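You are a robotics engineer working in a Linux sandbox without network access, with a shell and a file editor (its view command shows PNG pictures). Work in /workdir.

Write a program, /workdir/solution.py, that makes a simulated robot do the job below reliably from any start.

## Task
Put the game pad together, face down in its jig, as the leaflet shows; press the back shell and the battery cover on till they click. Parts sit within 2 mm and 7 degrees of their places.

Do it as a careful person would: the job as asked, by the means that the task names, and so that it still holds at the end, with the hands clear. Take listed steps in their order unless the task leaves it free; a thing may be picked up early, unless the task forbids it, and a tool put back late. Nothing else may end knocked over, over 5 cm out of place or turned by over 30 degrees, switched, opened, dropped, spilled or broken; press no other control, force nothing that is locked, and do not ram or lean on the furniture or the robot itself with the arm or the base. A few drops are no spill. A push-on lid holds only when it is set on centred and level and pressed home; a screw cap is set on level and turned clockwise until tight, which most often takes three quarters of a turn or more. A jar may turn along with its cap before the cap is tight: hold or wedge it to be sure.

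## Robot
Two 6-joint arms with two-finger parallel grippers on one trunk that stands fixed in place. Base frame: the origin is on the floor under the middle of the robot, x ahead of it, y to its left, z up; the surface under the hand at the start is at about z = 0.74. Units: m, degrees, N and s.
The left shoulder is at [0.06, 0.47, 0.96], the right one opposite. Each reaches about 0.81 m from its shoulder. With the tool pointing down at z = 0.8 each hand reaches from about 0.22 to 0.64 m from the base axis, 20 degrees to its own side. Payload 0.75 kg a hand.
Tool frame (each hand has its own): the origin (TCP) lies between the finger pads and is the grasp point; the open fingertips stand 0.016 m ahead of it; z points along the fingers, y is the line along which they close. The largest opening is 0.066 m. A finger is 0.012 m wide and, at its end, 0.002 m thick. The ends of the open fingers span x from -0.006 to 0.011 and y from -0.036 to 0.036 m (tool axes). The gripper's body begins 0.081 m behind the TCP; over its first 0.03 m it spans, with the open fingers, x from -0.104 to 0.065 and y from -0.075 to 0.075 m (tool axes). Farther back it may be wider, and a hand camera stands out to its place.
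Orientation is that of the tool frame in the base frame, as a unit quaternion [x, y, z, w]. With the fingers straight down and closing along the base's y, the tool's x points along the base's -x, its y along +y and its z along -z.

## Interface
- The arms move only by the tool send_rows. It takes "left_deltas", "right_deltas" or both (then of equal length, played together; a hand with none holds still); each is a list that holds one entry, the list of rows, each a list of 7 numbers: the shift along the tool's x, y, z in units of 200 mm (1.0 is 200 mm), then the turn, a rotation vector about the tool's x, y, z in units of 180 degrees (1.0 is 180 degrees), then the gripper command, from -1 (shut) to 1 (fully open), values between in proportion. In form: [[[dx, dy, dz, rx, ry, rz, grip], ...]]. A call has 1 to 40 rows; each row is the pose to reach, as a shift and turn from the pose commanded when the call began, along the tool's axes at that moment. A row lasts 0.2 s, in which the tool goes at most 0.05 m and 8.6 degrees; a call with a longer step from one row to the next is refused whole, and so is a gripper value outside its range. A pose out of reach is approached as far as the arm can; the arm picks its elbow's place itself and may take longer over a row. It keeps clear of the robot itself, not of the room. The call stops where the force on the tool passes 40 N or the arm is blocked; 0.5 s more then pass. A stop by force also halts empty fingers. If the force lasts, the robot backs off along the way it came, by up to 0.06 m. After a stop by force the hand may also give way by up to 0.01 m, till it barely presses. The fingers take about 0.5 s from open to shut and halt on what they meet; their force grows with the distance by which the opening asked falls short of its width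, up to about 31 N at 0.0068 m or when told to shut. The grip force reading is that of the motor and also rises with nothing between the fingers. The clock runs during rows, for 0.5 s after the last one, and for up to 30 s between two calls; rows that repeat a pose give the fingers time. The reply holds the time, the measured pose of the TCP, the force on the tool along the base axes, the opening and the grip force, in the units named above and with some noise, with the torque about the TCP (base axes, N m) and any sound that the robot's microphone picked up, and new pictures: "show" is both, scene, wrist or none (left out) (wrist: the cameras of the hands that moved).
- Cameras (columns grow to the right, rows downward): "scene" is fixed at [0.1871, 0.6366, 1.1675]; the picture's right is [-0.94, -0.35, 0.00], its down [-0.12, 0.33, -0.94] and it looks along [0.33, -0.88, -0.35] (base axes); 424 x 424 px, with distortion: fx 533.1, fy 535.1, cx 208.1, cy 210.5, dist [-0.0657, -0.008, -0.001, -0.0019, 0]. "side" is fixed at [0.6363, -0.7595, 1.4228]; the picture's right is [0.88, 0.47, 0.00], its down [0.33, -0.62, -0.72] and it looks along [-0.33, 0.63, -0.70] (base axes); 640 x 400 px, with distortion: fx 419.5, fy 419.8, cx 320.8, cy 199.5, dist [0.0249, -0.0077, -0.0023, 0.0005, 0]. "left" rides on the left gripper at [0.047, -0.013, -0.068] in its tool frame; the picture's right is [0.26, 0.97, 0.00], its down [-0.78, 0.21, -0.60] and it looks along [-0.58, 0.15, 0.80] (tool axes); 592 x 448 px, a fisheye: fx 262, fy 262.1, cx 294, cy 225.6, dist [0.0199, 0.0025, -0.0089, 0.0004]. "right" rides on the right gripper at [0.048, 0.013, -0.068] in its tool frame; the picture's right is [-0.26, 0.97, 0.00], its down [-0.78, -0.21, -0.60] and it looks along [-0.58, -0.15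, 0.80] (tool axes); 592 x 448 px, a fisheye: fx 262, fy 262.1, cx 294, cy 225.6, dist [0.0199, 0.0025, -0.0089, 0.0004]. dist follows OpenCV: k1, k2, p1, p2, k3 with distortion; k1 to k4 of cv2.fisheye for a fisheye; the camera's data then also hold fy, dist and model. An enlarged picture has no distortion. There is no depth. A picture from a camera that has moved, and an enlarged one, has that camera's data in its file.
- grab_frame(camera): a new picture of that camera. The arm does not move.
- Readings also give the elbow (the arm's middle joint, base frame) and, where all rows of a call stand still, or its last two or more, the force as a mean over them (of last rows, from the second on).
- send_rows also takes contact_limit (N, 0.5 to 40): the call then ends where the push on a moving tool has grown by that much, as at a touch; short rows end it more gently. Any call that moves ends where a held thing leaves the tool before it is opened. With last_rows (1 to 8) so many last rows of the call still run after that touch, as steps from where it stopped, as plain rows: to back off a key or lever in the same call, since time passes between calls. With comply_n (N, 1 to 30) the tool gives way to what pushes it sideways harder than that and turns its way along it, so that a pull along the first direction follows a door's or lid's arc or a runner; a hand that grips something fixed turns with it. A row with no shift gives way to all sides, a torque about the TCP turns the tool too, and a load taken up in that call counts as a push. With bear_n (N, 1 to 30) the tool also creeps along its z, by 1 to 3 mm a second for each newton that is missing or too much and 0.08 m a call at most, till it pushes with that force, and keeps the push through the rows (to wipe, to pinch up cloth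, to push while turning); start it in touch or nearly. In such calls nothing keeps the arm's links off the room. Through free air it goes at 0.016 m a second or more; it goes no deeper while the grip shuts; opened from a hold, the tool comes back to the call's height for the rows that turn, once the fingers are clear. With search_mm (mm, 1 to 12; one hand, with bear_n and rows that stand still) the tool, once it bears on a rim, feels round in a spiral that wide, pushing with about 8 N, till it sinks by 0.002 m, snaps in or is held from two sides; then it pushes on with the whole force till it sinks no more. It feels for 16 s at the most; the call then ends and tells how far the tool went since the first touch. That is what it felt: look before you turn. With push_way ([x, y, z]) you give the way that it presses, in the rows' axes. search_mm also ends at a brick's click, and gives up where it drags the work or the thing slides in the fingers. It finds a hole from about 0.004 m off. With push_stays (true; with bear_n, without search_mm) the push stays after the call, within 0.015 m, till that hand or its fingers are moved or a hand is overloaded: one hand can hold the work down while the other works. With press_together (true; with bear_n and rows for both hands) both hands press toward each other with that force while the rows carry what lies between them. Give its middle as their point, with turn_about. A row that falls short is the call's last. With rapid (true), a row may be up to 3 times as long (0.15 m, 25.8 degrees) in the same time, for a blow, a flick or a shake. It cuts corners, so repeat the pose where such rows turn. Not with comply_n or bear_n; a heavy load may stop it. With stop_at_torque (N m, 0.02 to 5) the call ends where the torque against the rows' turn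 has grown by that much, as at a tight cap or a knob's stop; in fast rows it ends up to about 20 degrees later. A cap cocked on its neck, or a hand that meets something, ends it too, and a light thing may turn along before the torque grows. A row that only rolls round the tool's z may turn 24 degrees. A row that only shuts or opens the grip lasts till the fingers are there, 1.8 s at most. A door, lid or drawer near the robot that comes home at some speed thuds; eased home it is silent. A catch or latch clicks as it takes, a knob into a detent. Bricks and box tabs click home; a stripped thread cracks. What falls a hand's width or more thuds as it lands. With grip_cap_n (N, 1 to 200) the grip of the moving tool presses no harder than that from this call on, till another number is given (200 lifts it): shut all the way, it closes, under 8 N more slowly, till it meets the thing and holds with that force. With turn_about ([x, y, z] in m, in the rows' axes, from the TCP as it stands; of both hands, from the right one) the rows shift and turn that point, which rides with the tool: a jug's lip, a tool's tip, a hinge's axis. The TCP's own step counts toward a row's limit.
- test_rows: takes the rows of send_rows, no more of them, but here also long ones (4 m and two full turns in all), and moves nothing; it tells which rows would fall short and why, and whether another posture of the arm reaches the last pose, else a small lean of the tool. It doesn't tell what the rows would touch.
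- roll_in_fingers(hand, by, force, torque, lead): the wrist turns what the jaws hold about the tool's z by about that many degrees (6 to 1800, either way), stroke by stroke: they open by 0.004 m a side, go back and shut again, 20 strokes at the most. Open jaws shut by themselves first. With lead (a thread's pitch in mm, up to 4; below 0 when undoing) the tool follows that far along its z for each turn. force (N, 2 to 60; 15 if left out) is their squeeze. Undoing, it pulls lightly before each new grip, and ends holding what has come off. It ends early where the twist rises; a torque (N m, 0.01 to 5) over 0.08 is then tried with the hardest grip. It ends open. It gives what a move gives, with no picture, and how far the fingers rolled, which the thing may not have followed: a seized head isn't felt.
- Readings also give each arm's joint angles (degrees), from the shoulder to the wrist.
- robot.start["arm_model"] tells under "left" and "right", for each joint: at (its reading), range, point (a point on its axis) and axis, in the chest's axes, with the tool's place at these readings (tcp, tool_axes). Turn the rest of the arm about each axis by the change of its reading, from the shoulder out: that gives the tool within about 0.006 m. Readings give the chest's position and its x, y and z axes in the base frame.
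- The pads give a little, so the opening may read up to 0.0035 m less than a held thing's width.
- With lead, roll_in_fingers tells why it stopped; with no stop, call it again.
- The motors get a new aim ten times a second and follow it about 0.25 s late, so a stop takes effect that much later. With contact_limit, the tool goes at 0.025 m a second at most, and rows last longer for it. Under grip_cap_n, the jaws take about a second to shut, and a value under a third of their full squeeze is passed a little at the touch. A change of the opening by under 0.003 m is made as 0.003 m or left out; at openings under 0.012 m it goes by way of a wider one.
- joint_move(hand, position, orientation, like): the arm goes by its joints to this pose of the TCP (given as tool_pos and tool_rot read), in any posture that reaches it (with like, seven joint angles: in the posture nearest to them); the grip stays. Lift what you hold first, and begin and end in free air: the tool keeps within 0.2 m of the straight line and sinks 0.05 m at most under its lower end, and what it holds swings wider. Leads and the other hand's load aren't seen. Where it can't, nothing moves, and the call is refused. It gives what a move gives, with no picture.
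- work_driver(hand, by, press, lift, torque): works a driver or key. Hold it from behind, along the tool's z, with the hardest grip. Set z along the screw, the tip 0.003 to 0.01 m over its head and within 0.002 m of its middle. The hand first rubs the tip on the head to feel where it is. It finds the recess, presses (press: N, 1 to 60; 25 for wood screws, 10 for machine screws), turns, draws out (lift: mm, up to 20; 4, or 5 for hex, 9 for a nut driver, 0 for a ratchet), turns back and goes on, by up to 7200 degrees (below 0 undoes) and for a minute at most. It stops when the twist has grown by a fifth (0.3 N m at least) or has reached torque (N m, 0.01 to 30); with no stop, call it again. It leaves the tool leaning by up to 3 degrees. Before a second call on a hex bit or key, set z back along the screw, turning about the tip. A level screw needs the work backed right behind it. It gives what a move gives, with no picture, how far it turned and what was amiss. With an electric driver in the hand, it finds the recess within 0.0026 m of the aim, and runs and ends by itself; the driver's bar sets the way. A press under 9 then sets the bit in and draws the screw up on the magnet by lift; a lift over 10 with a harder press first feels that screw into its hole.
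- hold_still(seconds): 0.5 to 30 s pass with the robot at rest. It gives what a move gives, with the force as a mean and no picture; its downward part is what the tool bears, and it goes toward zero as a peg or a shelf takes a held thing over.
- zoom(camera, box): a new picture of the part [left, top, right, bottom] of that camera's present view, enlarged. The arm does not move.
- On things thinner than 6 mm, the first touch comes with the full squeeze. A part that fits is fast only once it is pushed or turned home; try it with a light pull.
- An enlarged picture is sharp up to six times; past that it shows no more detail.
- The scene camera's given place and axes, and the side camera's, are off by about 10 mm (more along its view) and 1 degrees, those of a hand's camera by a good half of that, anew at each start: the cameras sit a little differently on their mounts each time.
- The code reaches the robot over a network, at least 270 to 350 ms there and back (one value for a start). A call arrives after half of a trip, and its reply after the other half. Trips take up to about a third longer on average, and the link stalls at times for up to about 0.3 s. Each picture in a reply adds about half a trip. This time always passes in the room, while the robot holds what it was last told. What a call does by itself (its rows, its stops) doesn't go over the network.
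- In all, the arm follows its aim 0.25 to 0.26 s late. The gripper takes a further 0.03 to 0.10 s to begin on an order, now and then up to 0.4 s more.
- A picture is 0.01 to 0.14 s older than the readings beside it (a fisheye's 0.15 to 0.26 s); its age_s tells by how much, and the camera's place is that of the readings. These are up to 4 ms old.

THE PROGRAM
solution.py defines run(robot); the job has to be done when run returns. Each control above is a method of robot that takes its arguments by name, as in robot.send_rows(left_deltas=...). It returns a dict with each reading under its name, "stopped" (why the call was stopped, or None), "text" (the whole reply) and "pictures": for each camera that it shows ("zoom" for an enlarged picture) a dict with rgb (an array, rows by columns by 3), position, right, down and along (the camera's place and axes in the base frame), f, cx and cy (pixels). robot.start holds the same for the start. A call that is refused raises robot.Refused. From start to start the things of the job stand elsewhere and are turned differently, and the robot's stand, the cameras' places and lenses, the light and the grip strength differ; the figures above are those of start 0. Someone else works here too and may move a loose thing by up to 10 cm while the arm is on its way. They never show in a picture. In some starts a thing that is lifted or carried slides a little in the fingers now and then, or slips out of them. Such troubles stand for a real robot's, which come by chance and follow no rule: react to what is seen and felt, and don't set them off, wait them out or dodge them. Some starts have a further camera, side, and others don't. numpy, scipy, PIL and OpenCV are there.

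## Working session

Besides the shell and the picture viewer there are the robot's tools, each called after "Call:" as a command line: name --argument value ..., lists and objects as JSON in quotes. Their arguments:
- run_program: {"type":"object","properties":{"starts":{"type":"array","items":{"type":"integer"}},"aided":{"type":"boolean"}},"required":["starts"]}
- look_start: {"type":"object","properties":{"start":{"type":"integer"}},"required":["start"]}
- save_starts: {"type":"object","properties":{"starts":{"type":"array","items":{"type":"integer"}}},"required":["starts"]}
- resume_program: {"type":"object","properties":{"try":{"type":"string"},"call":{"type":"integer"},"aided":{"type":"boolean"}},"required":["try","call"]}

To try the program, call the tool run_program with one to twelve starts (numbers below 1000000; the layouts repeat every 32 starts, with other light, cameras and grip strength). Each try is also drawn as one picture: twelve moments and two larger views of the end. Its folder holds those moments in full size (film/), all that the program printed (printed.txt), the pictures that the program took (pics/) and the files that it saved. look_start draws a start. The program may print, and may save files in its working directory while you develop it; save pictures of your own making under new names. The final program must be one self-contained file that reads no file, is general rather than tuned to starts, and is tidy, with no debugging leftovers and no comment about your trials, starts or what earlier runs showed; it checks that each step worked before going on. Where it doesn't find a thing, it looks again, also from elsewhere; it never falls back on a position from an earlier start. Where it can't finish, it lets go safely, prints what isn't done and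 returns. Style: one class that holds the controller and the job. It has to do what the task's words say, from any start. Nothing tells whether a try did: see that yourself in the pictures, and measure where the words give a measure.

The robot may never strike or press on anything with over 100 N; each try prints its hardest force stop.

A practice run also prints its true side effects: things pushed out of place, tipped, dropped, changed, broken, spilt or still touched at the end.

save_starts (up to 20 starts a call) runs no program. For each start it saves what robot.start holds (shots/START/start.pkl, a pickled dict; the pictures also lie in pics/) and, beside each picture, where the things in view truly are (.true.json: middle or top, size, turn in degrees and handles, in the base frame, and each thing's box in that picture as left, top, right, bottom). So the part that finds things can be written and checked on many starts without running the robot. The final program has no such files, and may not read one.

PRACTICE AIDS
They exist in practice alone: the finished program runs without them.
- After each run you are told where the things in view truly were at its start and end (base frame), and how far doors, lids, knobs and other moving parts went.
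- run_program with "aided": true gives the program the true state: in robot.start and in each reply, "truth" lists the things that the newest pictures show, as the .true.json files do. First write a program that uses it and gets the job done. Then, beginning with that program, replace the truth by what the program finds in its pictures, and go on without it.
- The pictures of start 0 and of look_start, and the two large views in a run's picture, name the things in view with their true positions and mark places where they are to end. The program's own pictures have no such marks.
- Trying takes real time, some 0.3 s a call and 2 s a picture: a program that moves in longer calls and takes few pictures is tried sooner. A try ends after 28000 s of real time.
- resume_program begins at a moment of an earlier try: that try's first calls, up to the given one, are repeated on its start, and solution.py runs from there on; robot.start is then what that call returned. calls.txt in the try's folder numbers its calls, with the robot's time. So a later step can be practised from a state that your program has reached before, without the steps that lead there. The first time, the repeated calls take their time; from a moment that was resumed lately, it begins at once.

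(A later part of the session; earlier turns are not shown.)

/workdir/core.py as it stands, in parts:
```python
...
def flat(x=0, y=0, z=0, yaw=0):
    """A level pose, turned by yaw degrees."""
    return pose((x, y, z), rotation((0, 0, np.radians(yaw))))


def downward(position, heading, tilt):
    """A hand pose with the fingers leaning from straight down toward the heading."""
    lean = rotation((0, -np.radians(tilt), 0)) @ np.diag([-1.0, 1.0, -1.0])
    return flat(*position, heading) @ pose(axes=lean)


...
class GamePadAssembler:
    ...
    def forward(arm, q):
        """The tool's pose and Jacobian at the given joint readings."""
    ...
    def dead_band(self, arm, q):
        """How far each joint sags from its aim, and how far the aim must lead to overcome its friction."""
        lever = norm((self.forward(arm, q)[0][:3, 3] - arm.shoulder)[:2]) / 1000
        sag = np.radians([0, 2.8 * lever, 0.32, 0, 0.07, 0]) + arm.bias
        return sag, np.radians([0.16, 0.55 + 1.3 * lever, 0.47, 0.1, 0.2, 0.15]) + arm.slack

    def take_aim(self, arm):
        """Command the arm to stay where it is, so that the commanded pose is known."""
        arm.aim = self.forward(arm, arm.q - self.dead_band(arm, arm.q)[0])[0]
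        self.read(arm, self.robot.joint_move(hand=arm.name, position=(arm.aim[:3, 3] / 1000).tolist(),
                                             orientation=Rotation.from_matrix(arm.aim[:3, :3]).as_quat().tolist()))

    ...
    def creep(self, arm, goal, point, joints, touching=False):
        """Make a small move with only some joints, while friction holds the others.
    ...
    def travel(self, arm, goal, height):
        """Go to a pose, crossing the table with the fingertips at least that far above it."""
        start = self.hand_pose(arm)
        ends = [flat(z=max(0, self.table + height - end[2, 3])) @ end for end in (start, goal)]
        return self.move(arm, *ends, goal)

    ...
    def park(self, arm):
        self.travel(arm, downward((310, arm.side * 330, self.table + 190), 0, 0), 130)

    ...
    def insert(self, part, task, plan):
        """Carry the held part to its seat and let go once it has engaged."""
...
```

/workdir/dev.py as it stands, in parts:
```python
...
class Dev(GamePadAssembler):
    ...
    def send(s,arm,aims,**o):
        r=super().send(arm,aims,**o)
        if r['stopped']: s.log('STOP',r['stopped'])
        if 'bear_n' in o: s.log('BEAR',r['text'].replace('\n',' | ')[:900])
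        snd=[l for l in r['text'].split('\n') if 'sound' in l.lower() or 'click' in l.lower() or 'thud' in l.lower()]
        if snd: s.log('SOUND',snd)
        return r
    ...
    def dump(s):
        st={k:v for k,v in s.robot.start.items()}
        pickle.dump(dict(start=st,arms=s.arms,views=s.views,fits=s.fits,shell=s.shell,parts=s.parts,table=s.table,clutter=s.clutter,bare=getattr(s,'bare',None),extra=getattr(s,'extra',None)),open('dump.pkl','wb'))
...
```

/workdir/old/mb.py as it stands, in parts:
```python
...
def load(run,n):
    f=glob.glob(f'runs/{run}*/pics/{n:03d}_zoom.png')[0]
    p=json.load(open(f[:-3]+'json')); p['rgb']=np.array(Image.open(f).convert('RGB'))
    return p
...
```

Call:
run_program --starts '[2]'

```text
start 2: the program ran to its end; ended at 363 s after 177 calls; force stops 0; side effects: none; picture: runs/019_start2/film.png
truly, at the start (base frame, m): orange pad button middle [0.359, -0.017, 0.746], turned 171.0 degrees; cream pad button middle [0.395, 0.028, 0.746], turned -18.0 degrees; cream pad button middle [0.289, -0.125, 0.746], turned -164.0 degrees; orange pad button middle [0.397, -0.112, 0.746], turned 178.0 degrees; direction key middle [0.342, -0.08, 0.746], turned 138.0 degrees; start key strip middle [0.602, 0.076, 0.745], turned -114.0 degrees; contact rubber middle [0.468, 0.214, 0.756], turned -84.0 degrees; contact rubber middle [0.477, 0.139, 0.756], turned -84.0 degrees; pad circuit board middle [0.533, 0.183, 0.758], turned -84.0 degrees; battery pack middle [0.363, 0.122, 0.744], turned 73.0 degrees; back shell middle [0.402, -0.248, 0.749], turned 169.0 degrees; battery cover middle [0.587, -0.325, 0.746], turned -16.0 degrees; front shell middle [0.475, -0.05, 0.759], turned -90.0 degrees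; alcohol bottle middle [0.375, -0.432, 0.783], turned -80.0 degrees; swab tube middle [0.455, -0.431, 0.783], turned -85.0 degrees; ribbed rest middle [0.503, 0.18, 0.747], turned -84.0 degrees
truly, at the end (base frame, m): orange pad button middle [0.359, -0.017, 0.746], turned 171.0 degrees; cream pad button middle [0.395, 0.028, 0.746], turned -18.0 degrees; cream pad button middle [0.289, -0.125, 0.746], turned -164.0 degrees; orange pad button middle [0.397, -0.112, 0.746], turned 178.0 degrees; direction key middle [0.342, -0.08, 0.746], turned 138.0 degrees; start key strip middle [0.602, 0.076, 0.745], turned -114.0 degrees; contact rubber middle [0.468, 0.214, 0.756], turned -84.0 degrees; contact rubber middle [0.477, 0.139, 0.756], turned -84.0 degrees; pad circuit board middle [0.533, 0.183, 0.758], turned -84.0 degrees; battery pack middle [0.363, 0.122, 0.744], turned 73.0 degrees; back shell middle [0.402, -0.248, 0.749], turned 169.0 degrees; battery cover middle [0.587, -0.325, 0.746], turned -16.0 degrees; front shell middle [0.475, -0.05, 0.759], turned -90.0 degrees; polish bottle middle [0.3, -0.432, 0.776], turned -95.0 degrees; ribbed rest middle [0.503, 0.18, 0.747], turned -84.0 degrees; alcohol bottle middle [0.375, -0.432, 0.783], turned -80.0 degrees
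```

```bash
cd /workdir && cat > t7.py <<'E'
import pickle,glob,sys,numpy as np
np.set_printoptions(linewidth=200,suppress=True,precision=2)
D=pickle.load(open(glob.glob(f'runs/{sys.argv[1]}*/creep.pkl')[0],'rb'))
for k in range(0,len(D),7):
    E=np.array([d[0] for d in D[k:k+7]]); print('lat rms',np.sqrt((E[...,:2]**2).sum(-1).mean(0)),'z mean',E[...,2].mean(0),'z sd',E[...,2].std(0),'slack',np.degrees(D[k+6][3]))
for d in D[7:11]: print(np.array(d[0]).ravel(),d[2]); print(np.degrees(np.diff(d[1],axis=0)))
E
python t7.py 019
```

```text
lat rms [1.43 0.61 0.52 0.67 0.95] z mean [-0.74 -0.53 -0.23 -0.32  0.73] z sd [0.82 0.74 0.67 1.42 0.94] slack [-0.02 -0.02  0.02  0.03  0.01  0.07]
lat rms [1.28 0.7  0.76 0.91 0.62] z mean [-1.18 -0.56 -0.34 -1.02  0.54] z sd [0.66 0.68 0.97 1.69 0.51] slack [-0.01 -0.05 -0.02  0.11 -0.05  0.02]
lat rms [0.7  0.69 0.61 0.79 0.69] z mean [0.33 0.42 0.52 0.34 0.16] z sd [0.34 0.38 0.29 0.62 0.82] slack [-0.02  0.04  0.05  0.06  0.02  0.04]
lat rms [1.57 0.67 0.9  0.55 0.57] z mean [-1.81 -0.99 -0.53 -0.04 -0.15] z sd [0.94 1.05 0.62 1.14 1.09] slack [-0.03  0.06 -0.03  0.   -0.03 -0.03]
[-0.98 -0.32 -0.91 -0.17 -0.71 -0.44  0.69  0.59  0.47  0.54 -0.64  1.52 -0.01 -0.03  0.41] [-0.07 -0.08  0.22]
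[[ 0.02 -0.04  0.01 -0.39 -0.09  0.21]
 [ 0.01 -0.02  0.03  0.11 -0.48 -0.  ]
 [-0.02  0.16  0.2  -0.21 -0.11  0.21]
 [ 0.01  0.49  0.08  0.32 -0.41 -0.11]]
[-1.79 -1.25 -1.04 -0.99  0.05 -0.34  0.46  0.07  0.41 -0.87 -0.65 -3.12 -0.58  0.16 -0.36] [ 0.17  0.13 -0.13]
[[ 0.05  0.05 -0.1  -0.06 -0.32  0.01]
 [-0.01 -0.04  0.04 -0.29 -0.34 -0.  ]
 [-0.01  0.69 -0.05  0.18  0.14 -0.01]
 [ 0.03  0.19 -0.06  0.03 -0.25 -0.01]]
[ 0.1   0.47 -1.12  0.47  0.25 -0.92 -0.3  -1.18 -1.58 -0.55 -0.18 -1.26 -0.57  0.44  0.81] [-0.25  0.43 -0.04]
[[-0.01 -0.01 -0.01 -0.11 -0.02  0.01]
 [ 0.01  0.   -0.05 -0.28  0.52  0.4 ]
 [-0.01  0.41 -0.04  0.41 -0.31 -0.28]
 [ 0.01  0.12  0.22  0.17 -0.51 -0.33]]
[ 1.05 -0.78 -0.13 -0.16 -0.45  0.02  0.22 -0.21  0.63  0.87  0.44 -0.13 -0.25 -0.15  1.47] [-0.29  0.44  0.25]
[[ 0.03 -0.01 -0.09  0.24  0.33  0.1 ]
 [-0.01 -0.02 -0.05  0.01 -0.04  0.03]
 [-0.    0.52  0.02  0.08 -0.61 -0.1 ]
 [ 0.01  0.18  0.01  0.09  0.23  0.  ]]
```

```bash
cd /workdir && ls old; cat > solution.py <<'E'
import sys
sys.path.insert(0,'/workdir')
from dev import *
def run(robot):
    s=Dev(robot); D={}
    for a in s.arms: s.take_aim(a); s.park(a)
    arm=s.arms[1]; s.travel(arm,downward((470,-120,860),40,15),100)
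    for j,amp in [(4,.6),(3,.6),(2,1.0),(1,1.8),(-1,0)]:
        q0=arm.q-s.dead_band(arm,arm.q)[0]; L=[]
        for u in (np.r_[np.linspace(0,1,9),np.linspace(1,-1,17)[1:],np.linspace(-1,1,17)[1:]] if j>=0 else np.zeros(15)):
            q=q0.copy(); q[j]+=np.radians(amp*u); s.send(arm,[s.forward(arm,q)[0]]); L.append(np.degrees(np.r_[q-q0,arm.q-q0]))
        D[j]=np.array(L)
    pickle.dump(D,open('loop.pkl','wb'))
E
```

```text
an1.py
an2.py
an3.py
an4.py
an5.py
an6.py
an7.py
core_v1.py
log_005.pkl
m_fing.py
m_shell.py
m_shell2.py
mb.py
poses.pkl
shell.pkl
shell2.pkl
```

Call:
run_program --starts '[2]'

```text
start 2: the program ran to its end; ended at 204 s after 184 calls; force stops 0; side effects: none; picture: runs/020_start2/film.png
truly, at the start (base frame, m): orange pad button middle [0.359, -0.017, 0.746], turned 171.0 degrees; cream pad button middle [0.395, 0.028, 0.746], turned -18.0 degrees; cream pad button middle [0.289, -0.125, 0.746], turned -164.0 degrees; orange pad button middle [0.397, -0.112, 0.746], turned 178.0 degrees; direction key middle [0.342, -0.08, 0.746], turned 138.0 degrees; start key strip middle [0.602, 0.076, 0.745], turned -114.0 degrees; contact rubber middle [0.468, 0.214, 0.756], turned -84.0 degrees; contact rubber middle [0.477, 0.139, 0.756], turned -84.0 degrees; pad circuit board middle [0.533, 0.183, 0.758], turned -84.0 degrees; battery pack middle [0.363, 0.122, 0.744], turned 73.0 degrees; back shell middle [0.402, -0.248, 0.749], turned 169.0 degrees; battery cover middle [0.587, -0.325, 0.746], turned -16.0 degrees; front shell middle [0.475, -0.05, 0.759], turned -90.0 degrees; alcohol bottle middle [0.375, -0.432, 0.783], turned -80.0 degrees; swab tube middle [0.455, -0.431, 0.783], turned -85.0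 degrees; ribbed rest middle [0.503, 0.18, 0.747], turned -84.0 degrees
truly, at the end (base frame, m): orange pad button middle [0.359, -0.017, 0.746], turned 171.0 degrees; cream pad button middle [0.395, 0.028, 0.746], turned -18.0 degrees; cream pad button middle [0.289, -0.125, 0.746], turned -164.0 degrees; orange pad button middle [0.397, -0.112, 0.746], turned 178.0 degrees; direction key middle [0.342, -0.08, 0.746], turned 138.0 degrees; start key strip middle [0.602, 0.076, 0.745], turned -114.0 degrees; contact rubber middle [0.468, 0.214, 0.756], turned -84.0 degrees; contact rubber middle [0.477, 0.139, 0.756], turned -84.0 degrees; pad circuit board middle [0.533, 0.183, 0.758], turned -84.0 degrees; battery pack middle [0.363, 0.122, 0.744], turned 73.0 degrees; back shell middle [0.402, -0.248, 0.749], turned 169.0 degrees; battery cover middle [0.587, -0.325, 0.746], turned -16.0 degrees; front shell middle [0.475, -0.05, 0.759], turned -90.0 degrees; yellow lead middle [0.372, 0.431, 0.743]; yellow plug middle [0.484, 0.397, 0.746], turned -90.0 degrees; leaflet middle [0.734, -0.05, 0.873], turned -90.0 degrees
```

```bash
cd /workdir && python - <<'E'
import pickle,glob,numpy as np
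np.set_printoptions(linewidth=250,suppress=True,precision=2)
D=pickle.load(open(glob.glob('runs/020*/loop.pkl')[0],'rb'))
for j,L in D.items():
    print('joint',j)
    if j>=0: print(' aim',np.round(L[:,j]*100).astype(int)); print(' q  ',np.round(L[:,6+j]*100).astype(int))
    print(' sd of steps',np.diff(L[:,6:],axis=0).std(0).round(3),'range',np.ptp(L[:,6:],axis=0))
E
```

```text
joint 4
 aim [  0   8  15  22  30  38  45  52  60  52  45  38  30  22  15   8   0  -8 -15 -22 -30 -38 -45 -52 -60 -52 -45 -38 -30 -22 -15  -8   0   8  15  22  30  38  45  52  60]
 q   [  5   3  -3  19  19  19  20  20  21  17  18  18  18  18  27  34  37   8   7   7   7   7  10 -22 -22 -33 -36 -37 -43 -42 -45 -14   8   8   8   6   6   6   6  68  68]
 sd of steps [0.01 0.01 0.04 0.07 0.14 0.04] range [0.05 0.23 0.37 0.31 1.13 0.3 ]
joint 3
 aim [  0   8  15  22  30  38  45  52  60  52  45  38  30  22  15   8   0  -8 -15 -22 -30 -38 -45 -53 -60 -53 -45 -38 -30 -22 -15  -8   0   8  15  22  30  38  45  52  60]
 q   [  8   8   8   7   6   6   7  57  54  55  55  54  54  54  56   6  -2  -2  -2 -26 -24 -24 -26 -26 -62 -65 -65 -65 -64 -64  -2   0  -1  -1  -2  -1  -1  -1  46  46  46]
 sd of steps [0.01 0.02 0.04 0.18 0.09 0.04] range [0.04 0.24 0.41 1.22 0.55 0.23]
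joint 2
 aim [   0   13   25   38   50   62   75   87  100   87   75   62   50   38   25   13    0  -13  -25  -38  -50  -62  -75  -87 -100  -87  -75  -62  -50  -38  -25  -13    0   13   25   38   50   62   75   87  100]
 q   [ 33  31  38  70  71  86  97 101 122 128 128 121 119 117 111 104 102  81  78  41  10  10  -3 -11 -20 -27 -29 -32 -24   7  18  19  17  29  52  84 109 114 107 107 108]
 sd of steps [0.01 0.02 0.15 0.06 0.12 0.04] range [0.1  0.3  1.6  0.33 0.73 0.25]
joint 1
 aim [   0   22   45   68   90  112  135  157  180  157  135  112   90   68   45   22    0  -22  -45  -68  -90 -112 -135 -158 -180 -158 -135 -112  -90  -68  -45  -22    0   22   45   68   90  112  135  157  180]
 q   [145 145 144 145 144 145 155 171 194 196 195 196 196 198 195 194 194 193 191 176 168 152 129 114  62  55  57  58  51  52  52  53  54  60  67  72  93 146 170 182 203]
 sd of steps [0.01 0.15 0.04 0.12 0.14 0.04] range [0.11 1.51 0.21 0.4  0.53 0.24]
joint -1
 sd of steps [0.01 0.01 0.01 0.01 0.01 0.  ] range [0.02 0.15 0.07 0.02 0.06 0.01]
```

```bash
cd /workdir && cat > solution.py <<'E'
import sys
sys.path.insert(0,'/workdir')
from dev import *
def run(robot):
    s=Dev(robot); D={}
    for a in s.arms: s.take_aim(a); s.park(a)
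    arm=s.arms[1]; s.travel(arm,downward((470,-120,860),40,15),100)
    for dz in (1.5,):
      for j,amp in [(4,.6),(3,.6),(2,1.0),(1,1.8),(0,.5)]:
        q0=arm.q-s.dead_band(arm,arm.q)[0]; L=[]
        for u in np.r_[np.linspace(0,1,9),np.linspace(1,-1,17)[1:],np.linspace(-1,1,17)[1:]]:
            q=q0.copy(); q[j]+=np.radians(amp*u); T=s.forward(arm,q)[0]; s.send(arm,[T@flat(yaw=dz),T]); L.append(np.degrees(np.r_[q-q0,arm.q-q0]))
        D[j]=np.array(L)
    pickle.dump(D,open('loop.pkl','wb'))
E
cat > t8.py <<'E'
import pickle,glob,sys,numpy as np
np.set_printoptions(linewidth=250,suppress=True,precision=2)
D=pickle.load(open(glob.glob(f'runs/{sys.argv[1]}*/loop.pkl')[0],'rb'))
for j,L in D.items():
    print('joint',j); j=j if np.isscalar(j) else j[0]
    if j>=0: print(' aim',np.round(L[:,j]*100).astype(int)); print(' q  ',np.round(L[:,6+j]*100).astype(int))
    print(' sd of steps',np.diff(L[:,6:],axis=0).std(0).round(3),'range',np.ptp(L[:,6:],axis=0))
E
```

```text
(no output)
```

Call:
run_program --starts '[2]'

```text
start 2: the program ran to its end; ended at 272 s after 210 calls; force stops 0; side effects: none; picture: runs/021_start2/film.png
truly, at the start (base frame, m): orange pad button middle [0.359, -0.017, 0.746], turned 171.0 degrees; cream pad button middle [0.395, 0.028, 0.746], turned -18.0 degrees; cream pad button middle [0.289, -0.125, 0.746], turned -164.0 degrees; orange pad button middle [0.397, -0.112, 0.746], turned 178.0 degrees; direction key middle [0.342, -0.08, 0.746], turned 138.0 degrees; start key strip middle [0.602, 0.076, 0.745], turned -114.0 degrees; contact rubber middle [0.468, 0.214, 0.756], turned -84.0 degrees; contact rubber middle [0.477, 0.139, 0.756], turned -84.0 degrees; pad circuit board middle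 [0.533, 0.183, 0.758], turned -84.0 degrees; battery pack middle [0.363, 0.122, 0.744], turned 73.0 degrees; back shell middle [0.402, -0.248, 0.749], turned 169.0 degrees; battery cover middle [0.587, -0.325, 0.746], turned -16.0 degrees; front shell middle [0.475, -0.05, 0.759], turned -90.0 degrees; alcohol bottle middle [0.375, -0.432, 0.783], turned -80.0 degrees; swab tube middle [0.455, -0.431, 0.783], turned -85.0 degrees; ribbed rest middle [0.503, 0.18, 0.747], turned -84.0 degrees
truly, at the end (base frame, m): orange pad button middle [0.359, -0.017, 0.746], turned 171.0 degrees; cream pad button middle [0.395, 0.028, 0.746], turned -18.0 degrees; cream pad button middle [0.289, -0.125, 0.746], turned -164.0 degrees; orange pad button middle [0.397, -0.112, 0.746], turned 178.0 degrees; direction key middle [0.342, -0.08, 0.746], turned 138.0 degrees; start key strip middle [0.602, 0.076, 0.745], turned -114.0 degrees; contact rubber middle [0.468, 0.214, 0.756], turned -84.0 degrees; contact rubber middle [0.477, 0.139, 0.756], turned -84.0 degrees; pad circuit board middle [0.533, 0.183, 0.758], turned -84.0 degrees; battery pack middle [0.363, 0.122, 0.744], turned 73.0 degrees; back shell middle [0.402, -0.248, 0.749], turned 169.0 degrees; battery cover middle [0.587, -0.325, 0.746], turned -16.0 degrees; front shell middle [0.475, -0.05, 0.759], turned -90.0 degrees; yellow lead middle [0.372, 0.431, 0.743]; yellow plug middle [0.484, 0.397, 0.746], turned -90.0 degrees; leaflet middle [0.734, -0.05, 0.873], turned -90.0 degrees
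```

```bash
cd /workdir && python t8.py 021
```

```text
joint 4
 aim [  0   8  15  22  30  38  45  52  60  52  45  38  30  22  15   8   0  -8 -15 -22 -30 -38 -45 -52 -60 -52 -45 -38 -30 -22 -15  -8   0   8  15  22  30  38  45  52  60]
 q   [ -2  19   7  15  38  57  43  47  57  54  36  25  36  30  24  26  27  18   7  -7  -9 -13 -32 -34 -34 -23 -24 -12 -12 -15 -15 -15 -14  -3  -4  47  54  67  66  65  69]
 sd of steps [0.02 0.02 0.03 0.19 0.13 0.27] range [0.13 0.24 0.39 0.62 1.03 0.81]
joint 3
 aim [  0   8  15  22  30  38  45  52  60  52  45  38  30  22  15   8   0  -8 -15 -22 -30 -38 -45 -52 -60 -52 -45 -38 -30 -22 -15  -8   0   8  15  22  30  38  45  52  60]
 q   [  3  -5  10  11  54  28  46  62  71  43  61  31  35  34  -8  -9   2  10 -34 -20 -40 -27 -39 -59 -49 -56 -29 -27  -8 -20 -17   1  30  13  33  12  33  53  61  71  42]
 sd of steps [0.01 0.02 0.02 0.2  0.1  0.31] range [0.06 0.26 0.36 1.3  0.59 0.87]
joint 2
 aim [   0   13   25   38   50   62   75   87  100   87   75   62   50   38   25   13    0  -13  -25  -38  -50  -62  -75  -87 -100  -87  -75  -62  -50  -38  -25  -13    0   13   25   38   50   62   75   87  100]
 q   [ 40  42  42  49  61  61  81  92 109 118 121 120 119 119 109 101  99  58  50  48  35  32   9  -9 -26 -30 -28 -30 -30 -10  13  23  37  43  58  60  80  91  92  92 113]
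 sd of steps [0.01 0.01 0.13 0.19 0.1  0.35] range [0.09 0.32 1.51 0.57 0.45 0.83]
joint 1
 aim [   0   22   45   68   90  112  135  157  180  157  135  112   90   68   45   22    0  -22  -45  -68  -90 -112 -135 -158 -180 -158 -135 -112  -90  -68  -45  -22    0   22   45   68   90  112  135  157  180]
 q   [146 146 149 149 149 151 179 187 214 215 216 217 217 216 214 214 207 208 176 157 129 116  86  64  43  40  35  36  33  32  30  30  30  38  65  75  95 123 154 167 186]
 sd of steps [0.01 0.15 0.04 0.12 0.12 0.24] range [0.06 1.87 0.24 0.36 0.43 0.8 ]
joint 0
 aim [  0   6  12  19  25  31  38  44  50  44  38  31  25  19  12   6   0  -6 -12 -19 -25 -31 -38 -44 -50 -44 -38 -31 -25 -19 -12  -6   0   6  12  19  25  31  38  44  50]
 q   [ -2  -2  10  15  16  25  28  38  49  49  49  49  45  41  31  27  28   6   2  -2 -13 -20 -20 -30 -44 -44 -44 -44 -34 -24 -18 -11  -7   6  18  21  21  27  39  38  48]
 sd of steps [0.08 0.02 0.03 0.13 0.12 0.27] range [0.93 0.52 0.16 0.41 0.5  0.81]
```

```bash
cd /workdir && ls && wc -l core.py dev.py && sed -n 1,330p core.py
```

```text
__pycache__
bundle.py
col.py
core.py
dev.py
fm.py
lg.sh
lib0.py
mont.py
old
pics
reach.py
runs
shots
solution.py
start0
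t1.py
t2.py
t3.py
t4.py
t5.py
t6.py
t7.py
t8.py
tru.py
two.py
 1087 core.py
   67 dev.py
 1154 total
"""Put the game pad together in its jig.

Lengths are in millimetres. A pose is a 4 x 4 matrix; a part's frame lies in the middle of its
underside, with x along its length and z up. A hand's frame lies between the ends of its
fingers, with the axes of the tool.
"""
from types import SimpleNamespace as Record

import cv2
import numpy as np
from numpy.linalg import inv, norm
from scipy import ndimage
from scipy.optimize import least_squares
from scipy.spatial import ConvexHull
from scipy.spatial.transform import Rotation


# ---------------------------------------------------------------------------- geometry

def rotation(vector):
    return cv2.Rodrigues(np.array(vector, float))[0]


def pose(position=(0, 0, 0), axes=np.eye(3)):
    matrix = np.eye(4)
    matrix[:3, :3], matrix[:3, 3] = axes, position
    return matrix


def flat(x=0, y=0, z=0, yaw=0):
    """A level pose, turned by yaw degrees."""
    return pose((x, y, z), rotation((0, 0, np.radians(yaw))))


def downward(position, heading, tilt):
    """A hand pose with the fingers leaning from straight down toward the heading."""
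    lean = rotation((0, -np.radians(tilt), 0)) @ np.diag([-1.0, 1.0, -1.0])
    return flat(*position, heading) @ pose(axes=lean)


def step(change):
    """The pose for a small shift and rotation vector."""
    return pose(change[:3], rotation(change[3:]))


def difference(start, end):
    """The shift and rotation vector from start to end, in the axes of start."""
    relative = inv(start) @ end
    return np.r_[relative[:3, 3], Rotation.from_matrix(relative[:3, :3]).as_rotvec()]


def apply(matrix, points):
    return points @ matrix[:3, :3].T + matrix[:3, 3]


def spread(x, y, z, lean, yaw):
    """The covariance of a pose from its standard deviations in millimetres and degrees."""
    return np.diag(np.r_[x, y, z, np.radians([lean, lean, yaw])] ** 2)


def wrap(angle):
    return (angle + np.pi) % (2 * np.pi) - np.pi


def ramp(value, low, high):
    return np.clip((value - low) / (high - low), 0, 1)


def outline(length, width, radius, z, at=(0, 0), corner_points=9):
    """The points of a level rectangle with round corners."""
    points = []
    for quarter, signs in enumerate([(1, 1), (-1, 1), (-1, -1), (1, -1)]):
        angles = (quarter + np.linspace(0, 1, corner_points)) * np.pi / 2
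        centre = np.multiply(signs, (length / 2 - radius, width / 2 - radius)) + at
        points.append(centre + radius * np.c_[np.cos(angles), np.sin(angles)])
    points = np.vstack(points)
    return np.c_[points, np.full(len(points), z)]


def circle(radius, z, at=(0, 0)):
    return outline(2 * radius, 2 * radius, radius, z, at)


def solid(*outlines, hollow=False):
    """The convex body round some outlines. A hollow one hides nothing."""
    points = np.vstack(outlines)
    planes = np.unique(ConvexHull(points).equations.round(5), axis=0)
    return Record(points=points, planes=planes, hollow=hollow)


def block(length, width, radius, bottom, top, at=(0, 0), bevels=(0, 0), corner_points=9, hollow=False):
    """An upright body, bevelled at the bottom and at the top."""
    levels = [(bevels[0], bottom), (0, bottom + bevels[0]), (0, top - bevels[1]), (bevels[1], top)]
    return solid(*[outline(length - 2 * inset, width - 2 * inset, max(radius - inset, 0.3 * radius), z, at,
                           corner_points) for inset, z in levels], hollow=hollow)


def peg(radius, bottom, top, at=(0, 0), bevels=(0, 0)):
    return block(2 * radius, 2 * radius, radius, bottom, top, at, bevels)


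# ---------------------------------------------------------------------------- the parts

PINS = [(-24, -18), (24, -18), (-60, 18), (60, 18)]
CATCHES = [(14, 3, (0, -26)), (14, 3, (0, 26)), (3, 14, (-70, 0)), (3, 14, (70, 0))]
DIAMOND = np.array([(12, 0), (0, 12), (-12, 0), (0, -12)])
CROSS = [(x, y) for a, b in [(1, 0), (0, 1), (-1, 0), (0, -1)]
         for x, y in np.array([(13.88, -4.88), (13.88, 4.88), (4.88, 4.88)]) @ [(a, b), (-b, a)]]


# Solids give a part's outline. Marks are borders of its colour and creases are other sharp edges.
SHAPES = {
    'front shell': Record(
        size=(146, 58, 19),
        solids=[block(146, 58, 14.1, 14.9, 19, hollow=True)]
        + [solid(circle(1.5, 18.7, at), circle(1.5, 25.5, at), circle(0.6, 28, at)) for at in PINS],
        marks=[circle(5.64, 16, at) for at in DIAMOND + (42, 0)] + [circle(3.87, 16, (x, -6)) for x in (-9, 9)]
        + [np.array([(x - 42, y, 16) for x, y in CROSS])],
        creases=[outline(142, 54, 12.1, 19)]),
    'button': Record(
        size=(13, 13, 11.5), marks=[], creases=[circle(6.57, 11)],
        solids=[peg(6.57, 8.7, 11.5, bevels=(0, 0.5)), peg(5.27, 0, 8.7, bevels=(1.2, 0))]),
    'key': Record(
        size=(31, 31, 11.5), marks=[], creases=[circle(15.55, 10.8)],
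        solids=[peg(15.55, 8.5, 11.5, bevels=(0, 0.7))]
        + [block(*sides, 0.1, 0, 8.5, bevels=(0.9, 0), corner_points=2) for sides in [(27.1, 9.1), (9.1, 27.1)]]),
    'strip': Record(
        size=(32, 11, 10.4), marks=[], creases=[outline(31.9, 10.85, 3, 10.1)],
        solids=[block(31.9, 10.85, 3, 8.2, 10.4, bevels=(0, 0.3))]
        + [peg(3.55, 0, 8.2, (x, 0), bevels=(0.6, 0)) for x in (-9, 9)]),
    'rubber': Record(
        size=(44, 44, 4), solids=[block(43.9, 43.9, 5.1, 0, 2.45)], creases=[outline(43.9, 43.9, 5.1, 2.45)],
        marks=[circle(2.62, 3.25, at) for at in DIAMOND] + [circle(2, 2.45, (x, -x)) for x in (-18, 18)]),
    'board': Record(
        size=(132, 46, 7), solids=[block(132.1, 45.9, 6, 0.9, 1.5)], creases=[],
        marks=[circle(2, 1.5, at) for at in PINS]),
    'back shell': Record(
        size=(146, 58, 18),
        solids=[block(146, 58, 14.1, 0, 13.7, bevels=(0, 0.3)), block(46, 29.9, 2, 13.7, 18, hollow=True)],
        marks=[outline(5.1, 6.1, 0.1, 13.9, (x, 0)) for x in (-6.5, 6.5)], creases=[outline(42, 26, 0.3, 18)]),
    'battery': Record(
        size=(41, 25, 9), marks=[], creases=[],
        solids=[block(40.75, 24.8, 0.9, 0, 9, bevels=(0.7, 0.7), corner_points=2)]),
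    'cover': Record(
        size=(50, 34, 12), marks=[], creases=[], solids=[block(50.3, 34.3, 2.6, 0, 11.9, bevels=(0, 0.8))]),
}

# What each kind of part looks like: its shape and its colour.
KINDS = {
    'front shell': ('front shell', 'teal'), 'direction key': ('key', 'dark'), 'start strip': ('strip', 'dark'),
    'orange button': ('button', 'orange'), 'cream button': ('button', 'cream'), 'rubber': ('rubber', 'white'),
    'board': ('board', 'green'), 'back shell': ('back shell', 'teal'), 'battery': ('battery', 'yellow'),
    'cover': ('cover', 'teal'),
}

# The jig with the front shell in it, from the outside in, for keeping the fingers clear.
JIG = [outline(193.5, 79.2, 2, 4.8), outline(158.8, 70.8, 18, 14.9), outline(146, 58, 14, 19), outline(142, 54, 12, 16),
       *[outline(length, width, 0.5, 23, at) for length, width, at in CATCHES], *[circle(1.5, 28, at) for at in PINS]]

FLOOR = block(146, 58, 14, 1, 16)

# How each shape may be gripped: the heights of the fingertips in its frame (the first is preferred)
# and the grips, each as the hand's heading, the width between the fingers and a shift along the heading.
ALL_ROUND = range(0, 360, 15)
GRIPS = {
    'button': ((8, 9.2), [(heading, 13, 0) for heading in ALL_ROUND]),
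    'key': ((7.8, 9.2), [(heading, 31, 0) for heading in ALL_ROUND]),
    'strip': ((6.8, 8.2), [(90, 32, 0), (270, 32, 0)]),
    'rubber': ((-2, 0), [(heading, 44, shift) for heading in (0, 90, 180, 270) for shift in (0, -8)]),
    'board': ((-2, 0), [(heading, 46, shift) for heading in (0, 180) for shift in (18, -18, -35)]),
    'back shell': ((6,), [(heading, 58, shift) for heading in (0, 180) for shift in (0, -15, -30)]),
    'battery': ((4.5,), [(0, 25, 0), (90, 41, 0), (180, 25, 0), (270, 41, 0)]),
    'cover': ((5,), [(0, 34, 0), (90, 50, 0), (180, 34, 0), (270, 50, 0)]),
}

# The leaflet's steps: the part, what it goes onto, its seat there, the turns at which it fits
# and how far above the seat it begins to engage.
STEPS = [Record(kind=kind, base=base, seat=seat, turns=turns, entry=entry) for kind, base, seat, turns, entry in [
    ('direction key', 'front shell', flat(-42, 0, 7.5), (0, 90, 180, 270), 8.5),
    ('start strip', 'front shell', flat(0, -6, 7.8), (0, 180), 8.2),
    ('orange button', 'front shell', flat(30, 0, 7.4), ALL_ROUND, 8.6),
    ('orange button', 'front shell', flat(42, -12, 7.4), ALL_ROUND, 8.6),
    ('cream button', 'front shell', flat(42, 12, 7.4), ALL_ROUND, 8.6),
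    ('cream button', 'front shell', flat(54, 0, 7.4), ALL_ROUND, 8.6),
    ('rubber', 'front shell', flat(-42, 0, 19), (0, 180), 9),
    ('rubber', 'front shell', flat(42, 0, 19), (90, 270), 9),
    ('board', 'front shell', flat(0, 0, 23), (0,), 5),
    ('back shell', 'front shell', flat(0, 0, 19), (0, 180), 4.5),
    ('battery', 'back shell', flat(0, 0, 13.9), (0, 180), 4.1),
    ('cover', 'back shell', flat(0, 0, 13.7), (0, 180), 9),
]]

TABLE_HEIGHT = 740.0
REST_HEIGHT = 13.5
MAP_CORNER, MAP_SIZE = np.array([200, -560]), (600, 1120)    # the top view: 1 mm a cell, rows along x
JOINTS = [0, 1, 3, 4, 5, 6]                                  # the readings that belong to real joints
SHOULDER, WRIST = 1, [3, 4, 5]
FULL_OPENING = 66.0
WRIST_TO_TIPS = 216.0
ARM_LENGTH = 606.0
PICK_GAP, RELEASE_GAP = 9.0, 5.0                             # how much wider than a part the fingers open
GRIP_FORCE = 12
RELAY_COST = 9.0
MAX_REACH = 585.0                                            # from the shoulder to the wrist


class GamePadAssembler:
    """Controls both arms and does the job."""

    def __init__(self, robot):
        self.robot = robot
        self.arms = [self.describe_arm(name) for name in ('left', 'right')]
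        self.table = TABLE_HEIGHT
        self.shell = None       # the front shell's record, as for a part
        self.parts = []         # the loose ones
        self.fitted = []
        self.sightings = []     # (arm, joint angles, pose of the shell in the camera's frame)
        self.clutter = None     # how high things beside the free table may stand, per map cell

    # ------------------------------------------------------------------------ kinematics

    def describe_arm(self, name):
        start = self.robot.start
        model, chest = start['arm_model'][name], np.array(start['chest position'])
        axes = np.array(model['axis'])[JOINTS]
        points = (np.array(model['point'])[JOINTS] + chest) * 1000
        arm = Record(
            name=name, side=1 if name == 'left' else -1, axes=axes / norm(axes, axis=1)[:, None], points=points,
            shoulder=points[1], zero=np.radians(model['at'])[JOINTS], limits=np.radians(model['range'])[JOINTS],
            home=pose((model['tcp'] + chest) * 1000, Rotation.from_matrix(np.transpose(model['tool_axes'])).as_matrix()),
            aim=None, grip=FULL_OPENING, bias=np.zeros(6), slack=np.zeros(6), errors=np.zeros(12), white=None)
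        self.read(arm, start)
        arm.mount = inv(self.forward(arm, arm.q)[0]) @ self.reported_pose(start['pictures'][name])
        arm.tips = inv(arm.mount) @ flat(3, 0, 16)
        return arm

    @staticmethod
    def forward(arm, q):
        """The tool's pose and Jacobian at the given joint readings."""
        chain, axes, points = np.eye(4), [], []
        for axis, point, angle in zip(arm.axes, arm.points, q - arm.zero):
            axes.append(chain[:3, :3] @ axis)
            points.append(apply(chain, point))
            turn = rotation(axis * angle)
            chain = chain @ pose(point - turn @ point, turn)
        tool = chain @ arm.home
        return tool, np.vstack([np.cross(axes, tool[:3, 3] - points).T, np.transpose(axes)])

    def tool_error(self, arm, q, goal):
        tool, jacobian = self.forward(arm, q)
        turn = Rotation.from_matrix(goal[:3, :3] @ tool[:3, :3].T).as_rotvec()
        return np.r_[goal[:3, 3] - tool[:3, 3], turn], jacobian

    def inverse(self, arm, goal, q):
        for _ in range(30):
            error, jacobian = self.tool_error(arm, q, goal)
            if norm(error[:3]) < 0.005 and norm(error[3:]) < 2e-5:
                return q
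            change = np.linalg.lstsq(jacobian, error, rcond=1e-6)[0]
            q = q + change * min(1, 0.2 / np.abs(change).max())
        raise RuntimeError('a pose is out of reach')

    def camera_pose(self, arm, q, errors=None):
        """Where the hand camera truly is, given the errors of the joints' zeros and of its mount."""
        errors = arm.errors if errors is None else errors
        return self.forward(arm, q + errors[:6])[0] @ arm.mount @ step(errors[6:])

    def hand_pose(self, arm):
        return self.camera_pose(arm, arm.q) @ arm.tips

    def joints_for(self, arm, hand, near):
        tool = hand @ inv(arm.mount @ step(arm.errors[6:]) @ arm.tips)
        q = self.inverse(arm, tool, near + arm.errors[:6]) - arm.errors[:6]
        if (q < arm.limits[:, 0]).any() or (q > arm.limits[:, 1]).any():
            raise RuntimeError('a pose is beyond the range of a joint')
        return q

    @staticmethod
    def reach(arm, hands):
        """How far the wrist is from the shoulder at these hand poses."""
        return norm(hands[..., :3, 3] - WRIST_TO_TIPS * hands[..., :3, 2] - arm.shoulder, axis=-1)

    @staticmethod
    def bearings(arm, hands):
        """The direction from the shoulder to the hand, and the hand's heading from that direction."""
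        azimuth = np.arctan2(hands[..., 1, 3] - arm.shoulder[1], hands[..., 0, 3] - arm.shoulder[0])
        return azimuth, wrap(np.arctan2(-hands[..., 0, 1], hands[..., 1, 1]) - azimuth)

    def strain(self, arm, hands):
        """How awkward the hand poses are for the arm; infinite where it must not go."""
        reach, turn = self.reach(arm, hands), np.degrees(self.bearings(arm, hands)[1])
        tilt = np.arccos(np.clip(-hands[..., 2, 2], -1, 1))
        offset = hands[..., :3, 3] - arm.shoulder
        out = norm(offset[..., :2], axis=-1) - WRIST_TO_TIPS * np.sin(tilt)
        up = offset[..., 2] + WRIST_TO_TIPS * np.cos(tilt)
        forearm = np.arccos(np.clip(np.hypot(out, up) / ARM_LENGTH, 0, 1)) - np.arctan2(up, out)
        bend = np.degrees(np.pi / 2 - tilt - forearm)
        cost = ((reach - 520).clip(0) / 20) ** 2 + (turn / 80) ** 2 + ((25 - bend).clip(0) / 10) ** 2
        return np.where((reach < MAX_REACH) & (np.abs(turn) < 135) & (bend > 10), cost, np.inf)

    # ------------------------------------------------------------------------ motion

    def read(self, arm, reply):
        """Take the arm's state from a reply. The joint and tool readings together beat their rounding."""
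        q = np.radians(reply[f'{arm.name}_joint angles'])[JOINTS]
        tool = pose(np.multiply(reply[f'{arm.name}_tool_pos'], 1000),
                    Rotation.from_quat(reply[f'{arm.name}_tool_rot']).as_matrix())
        error, jacobian = self.tool_error(arm, q, tool)
        weights = 1 / np.repeat([0.1, 7e-4], 3)
        system = np.vstack([jacobian * weights[:, None], np.eye(6) / 5.5e-4])
        arm.q = q + np.linalg.lstsq(system, np.r_[error * weights, np.zeros(6)], rcond=None)[0]
        arm.opening = reply[f'{arm.name}_opening'] * 1000

    def dead_band(self, arm, q):
        """How far each joint sags from its aim, and how far the aim must lead to overcome its friction."""
        lever = norm((self.forward(arm, q)[0][:3, 3] - arm.shoulder)[:2]) / 1000
        sag = np.radians([0, 2.8 * lever, 0.32, 0, 0.07, 0]) + arm.bias
        return sag, np.radians([0.16, 0.55 + 1.3 * lever, 0.47, 0.1, 0.2, 0.15]) + arm.slack

    def take_aim(self, arm):
        """Command the arm to stay where it is, so that the commanded pose is known."""
        arm.aim = self.forward(arm, arm.q - self.dead_band(arm, arm.q)[0])[0]
        self.read(arm, self.robot.joint_move(hand=arm.name, position=(arm.aim[:3, 3] / 1000).tolist(),
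                                             orientation=Rotation.from_matrix(arm.aim[:3, :3]).as_quat().tolist()))

    def send(self, arm, aims, **options):
        """Play the tool poses as rows. Returns the last reply; a stop drops the rows after it."""
        rows = []
        for aim in aims:
            last = rows[-1] if rows else arm.aim
```

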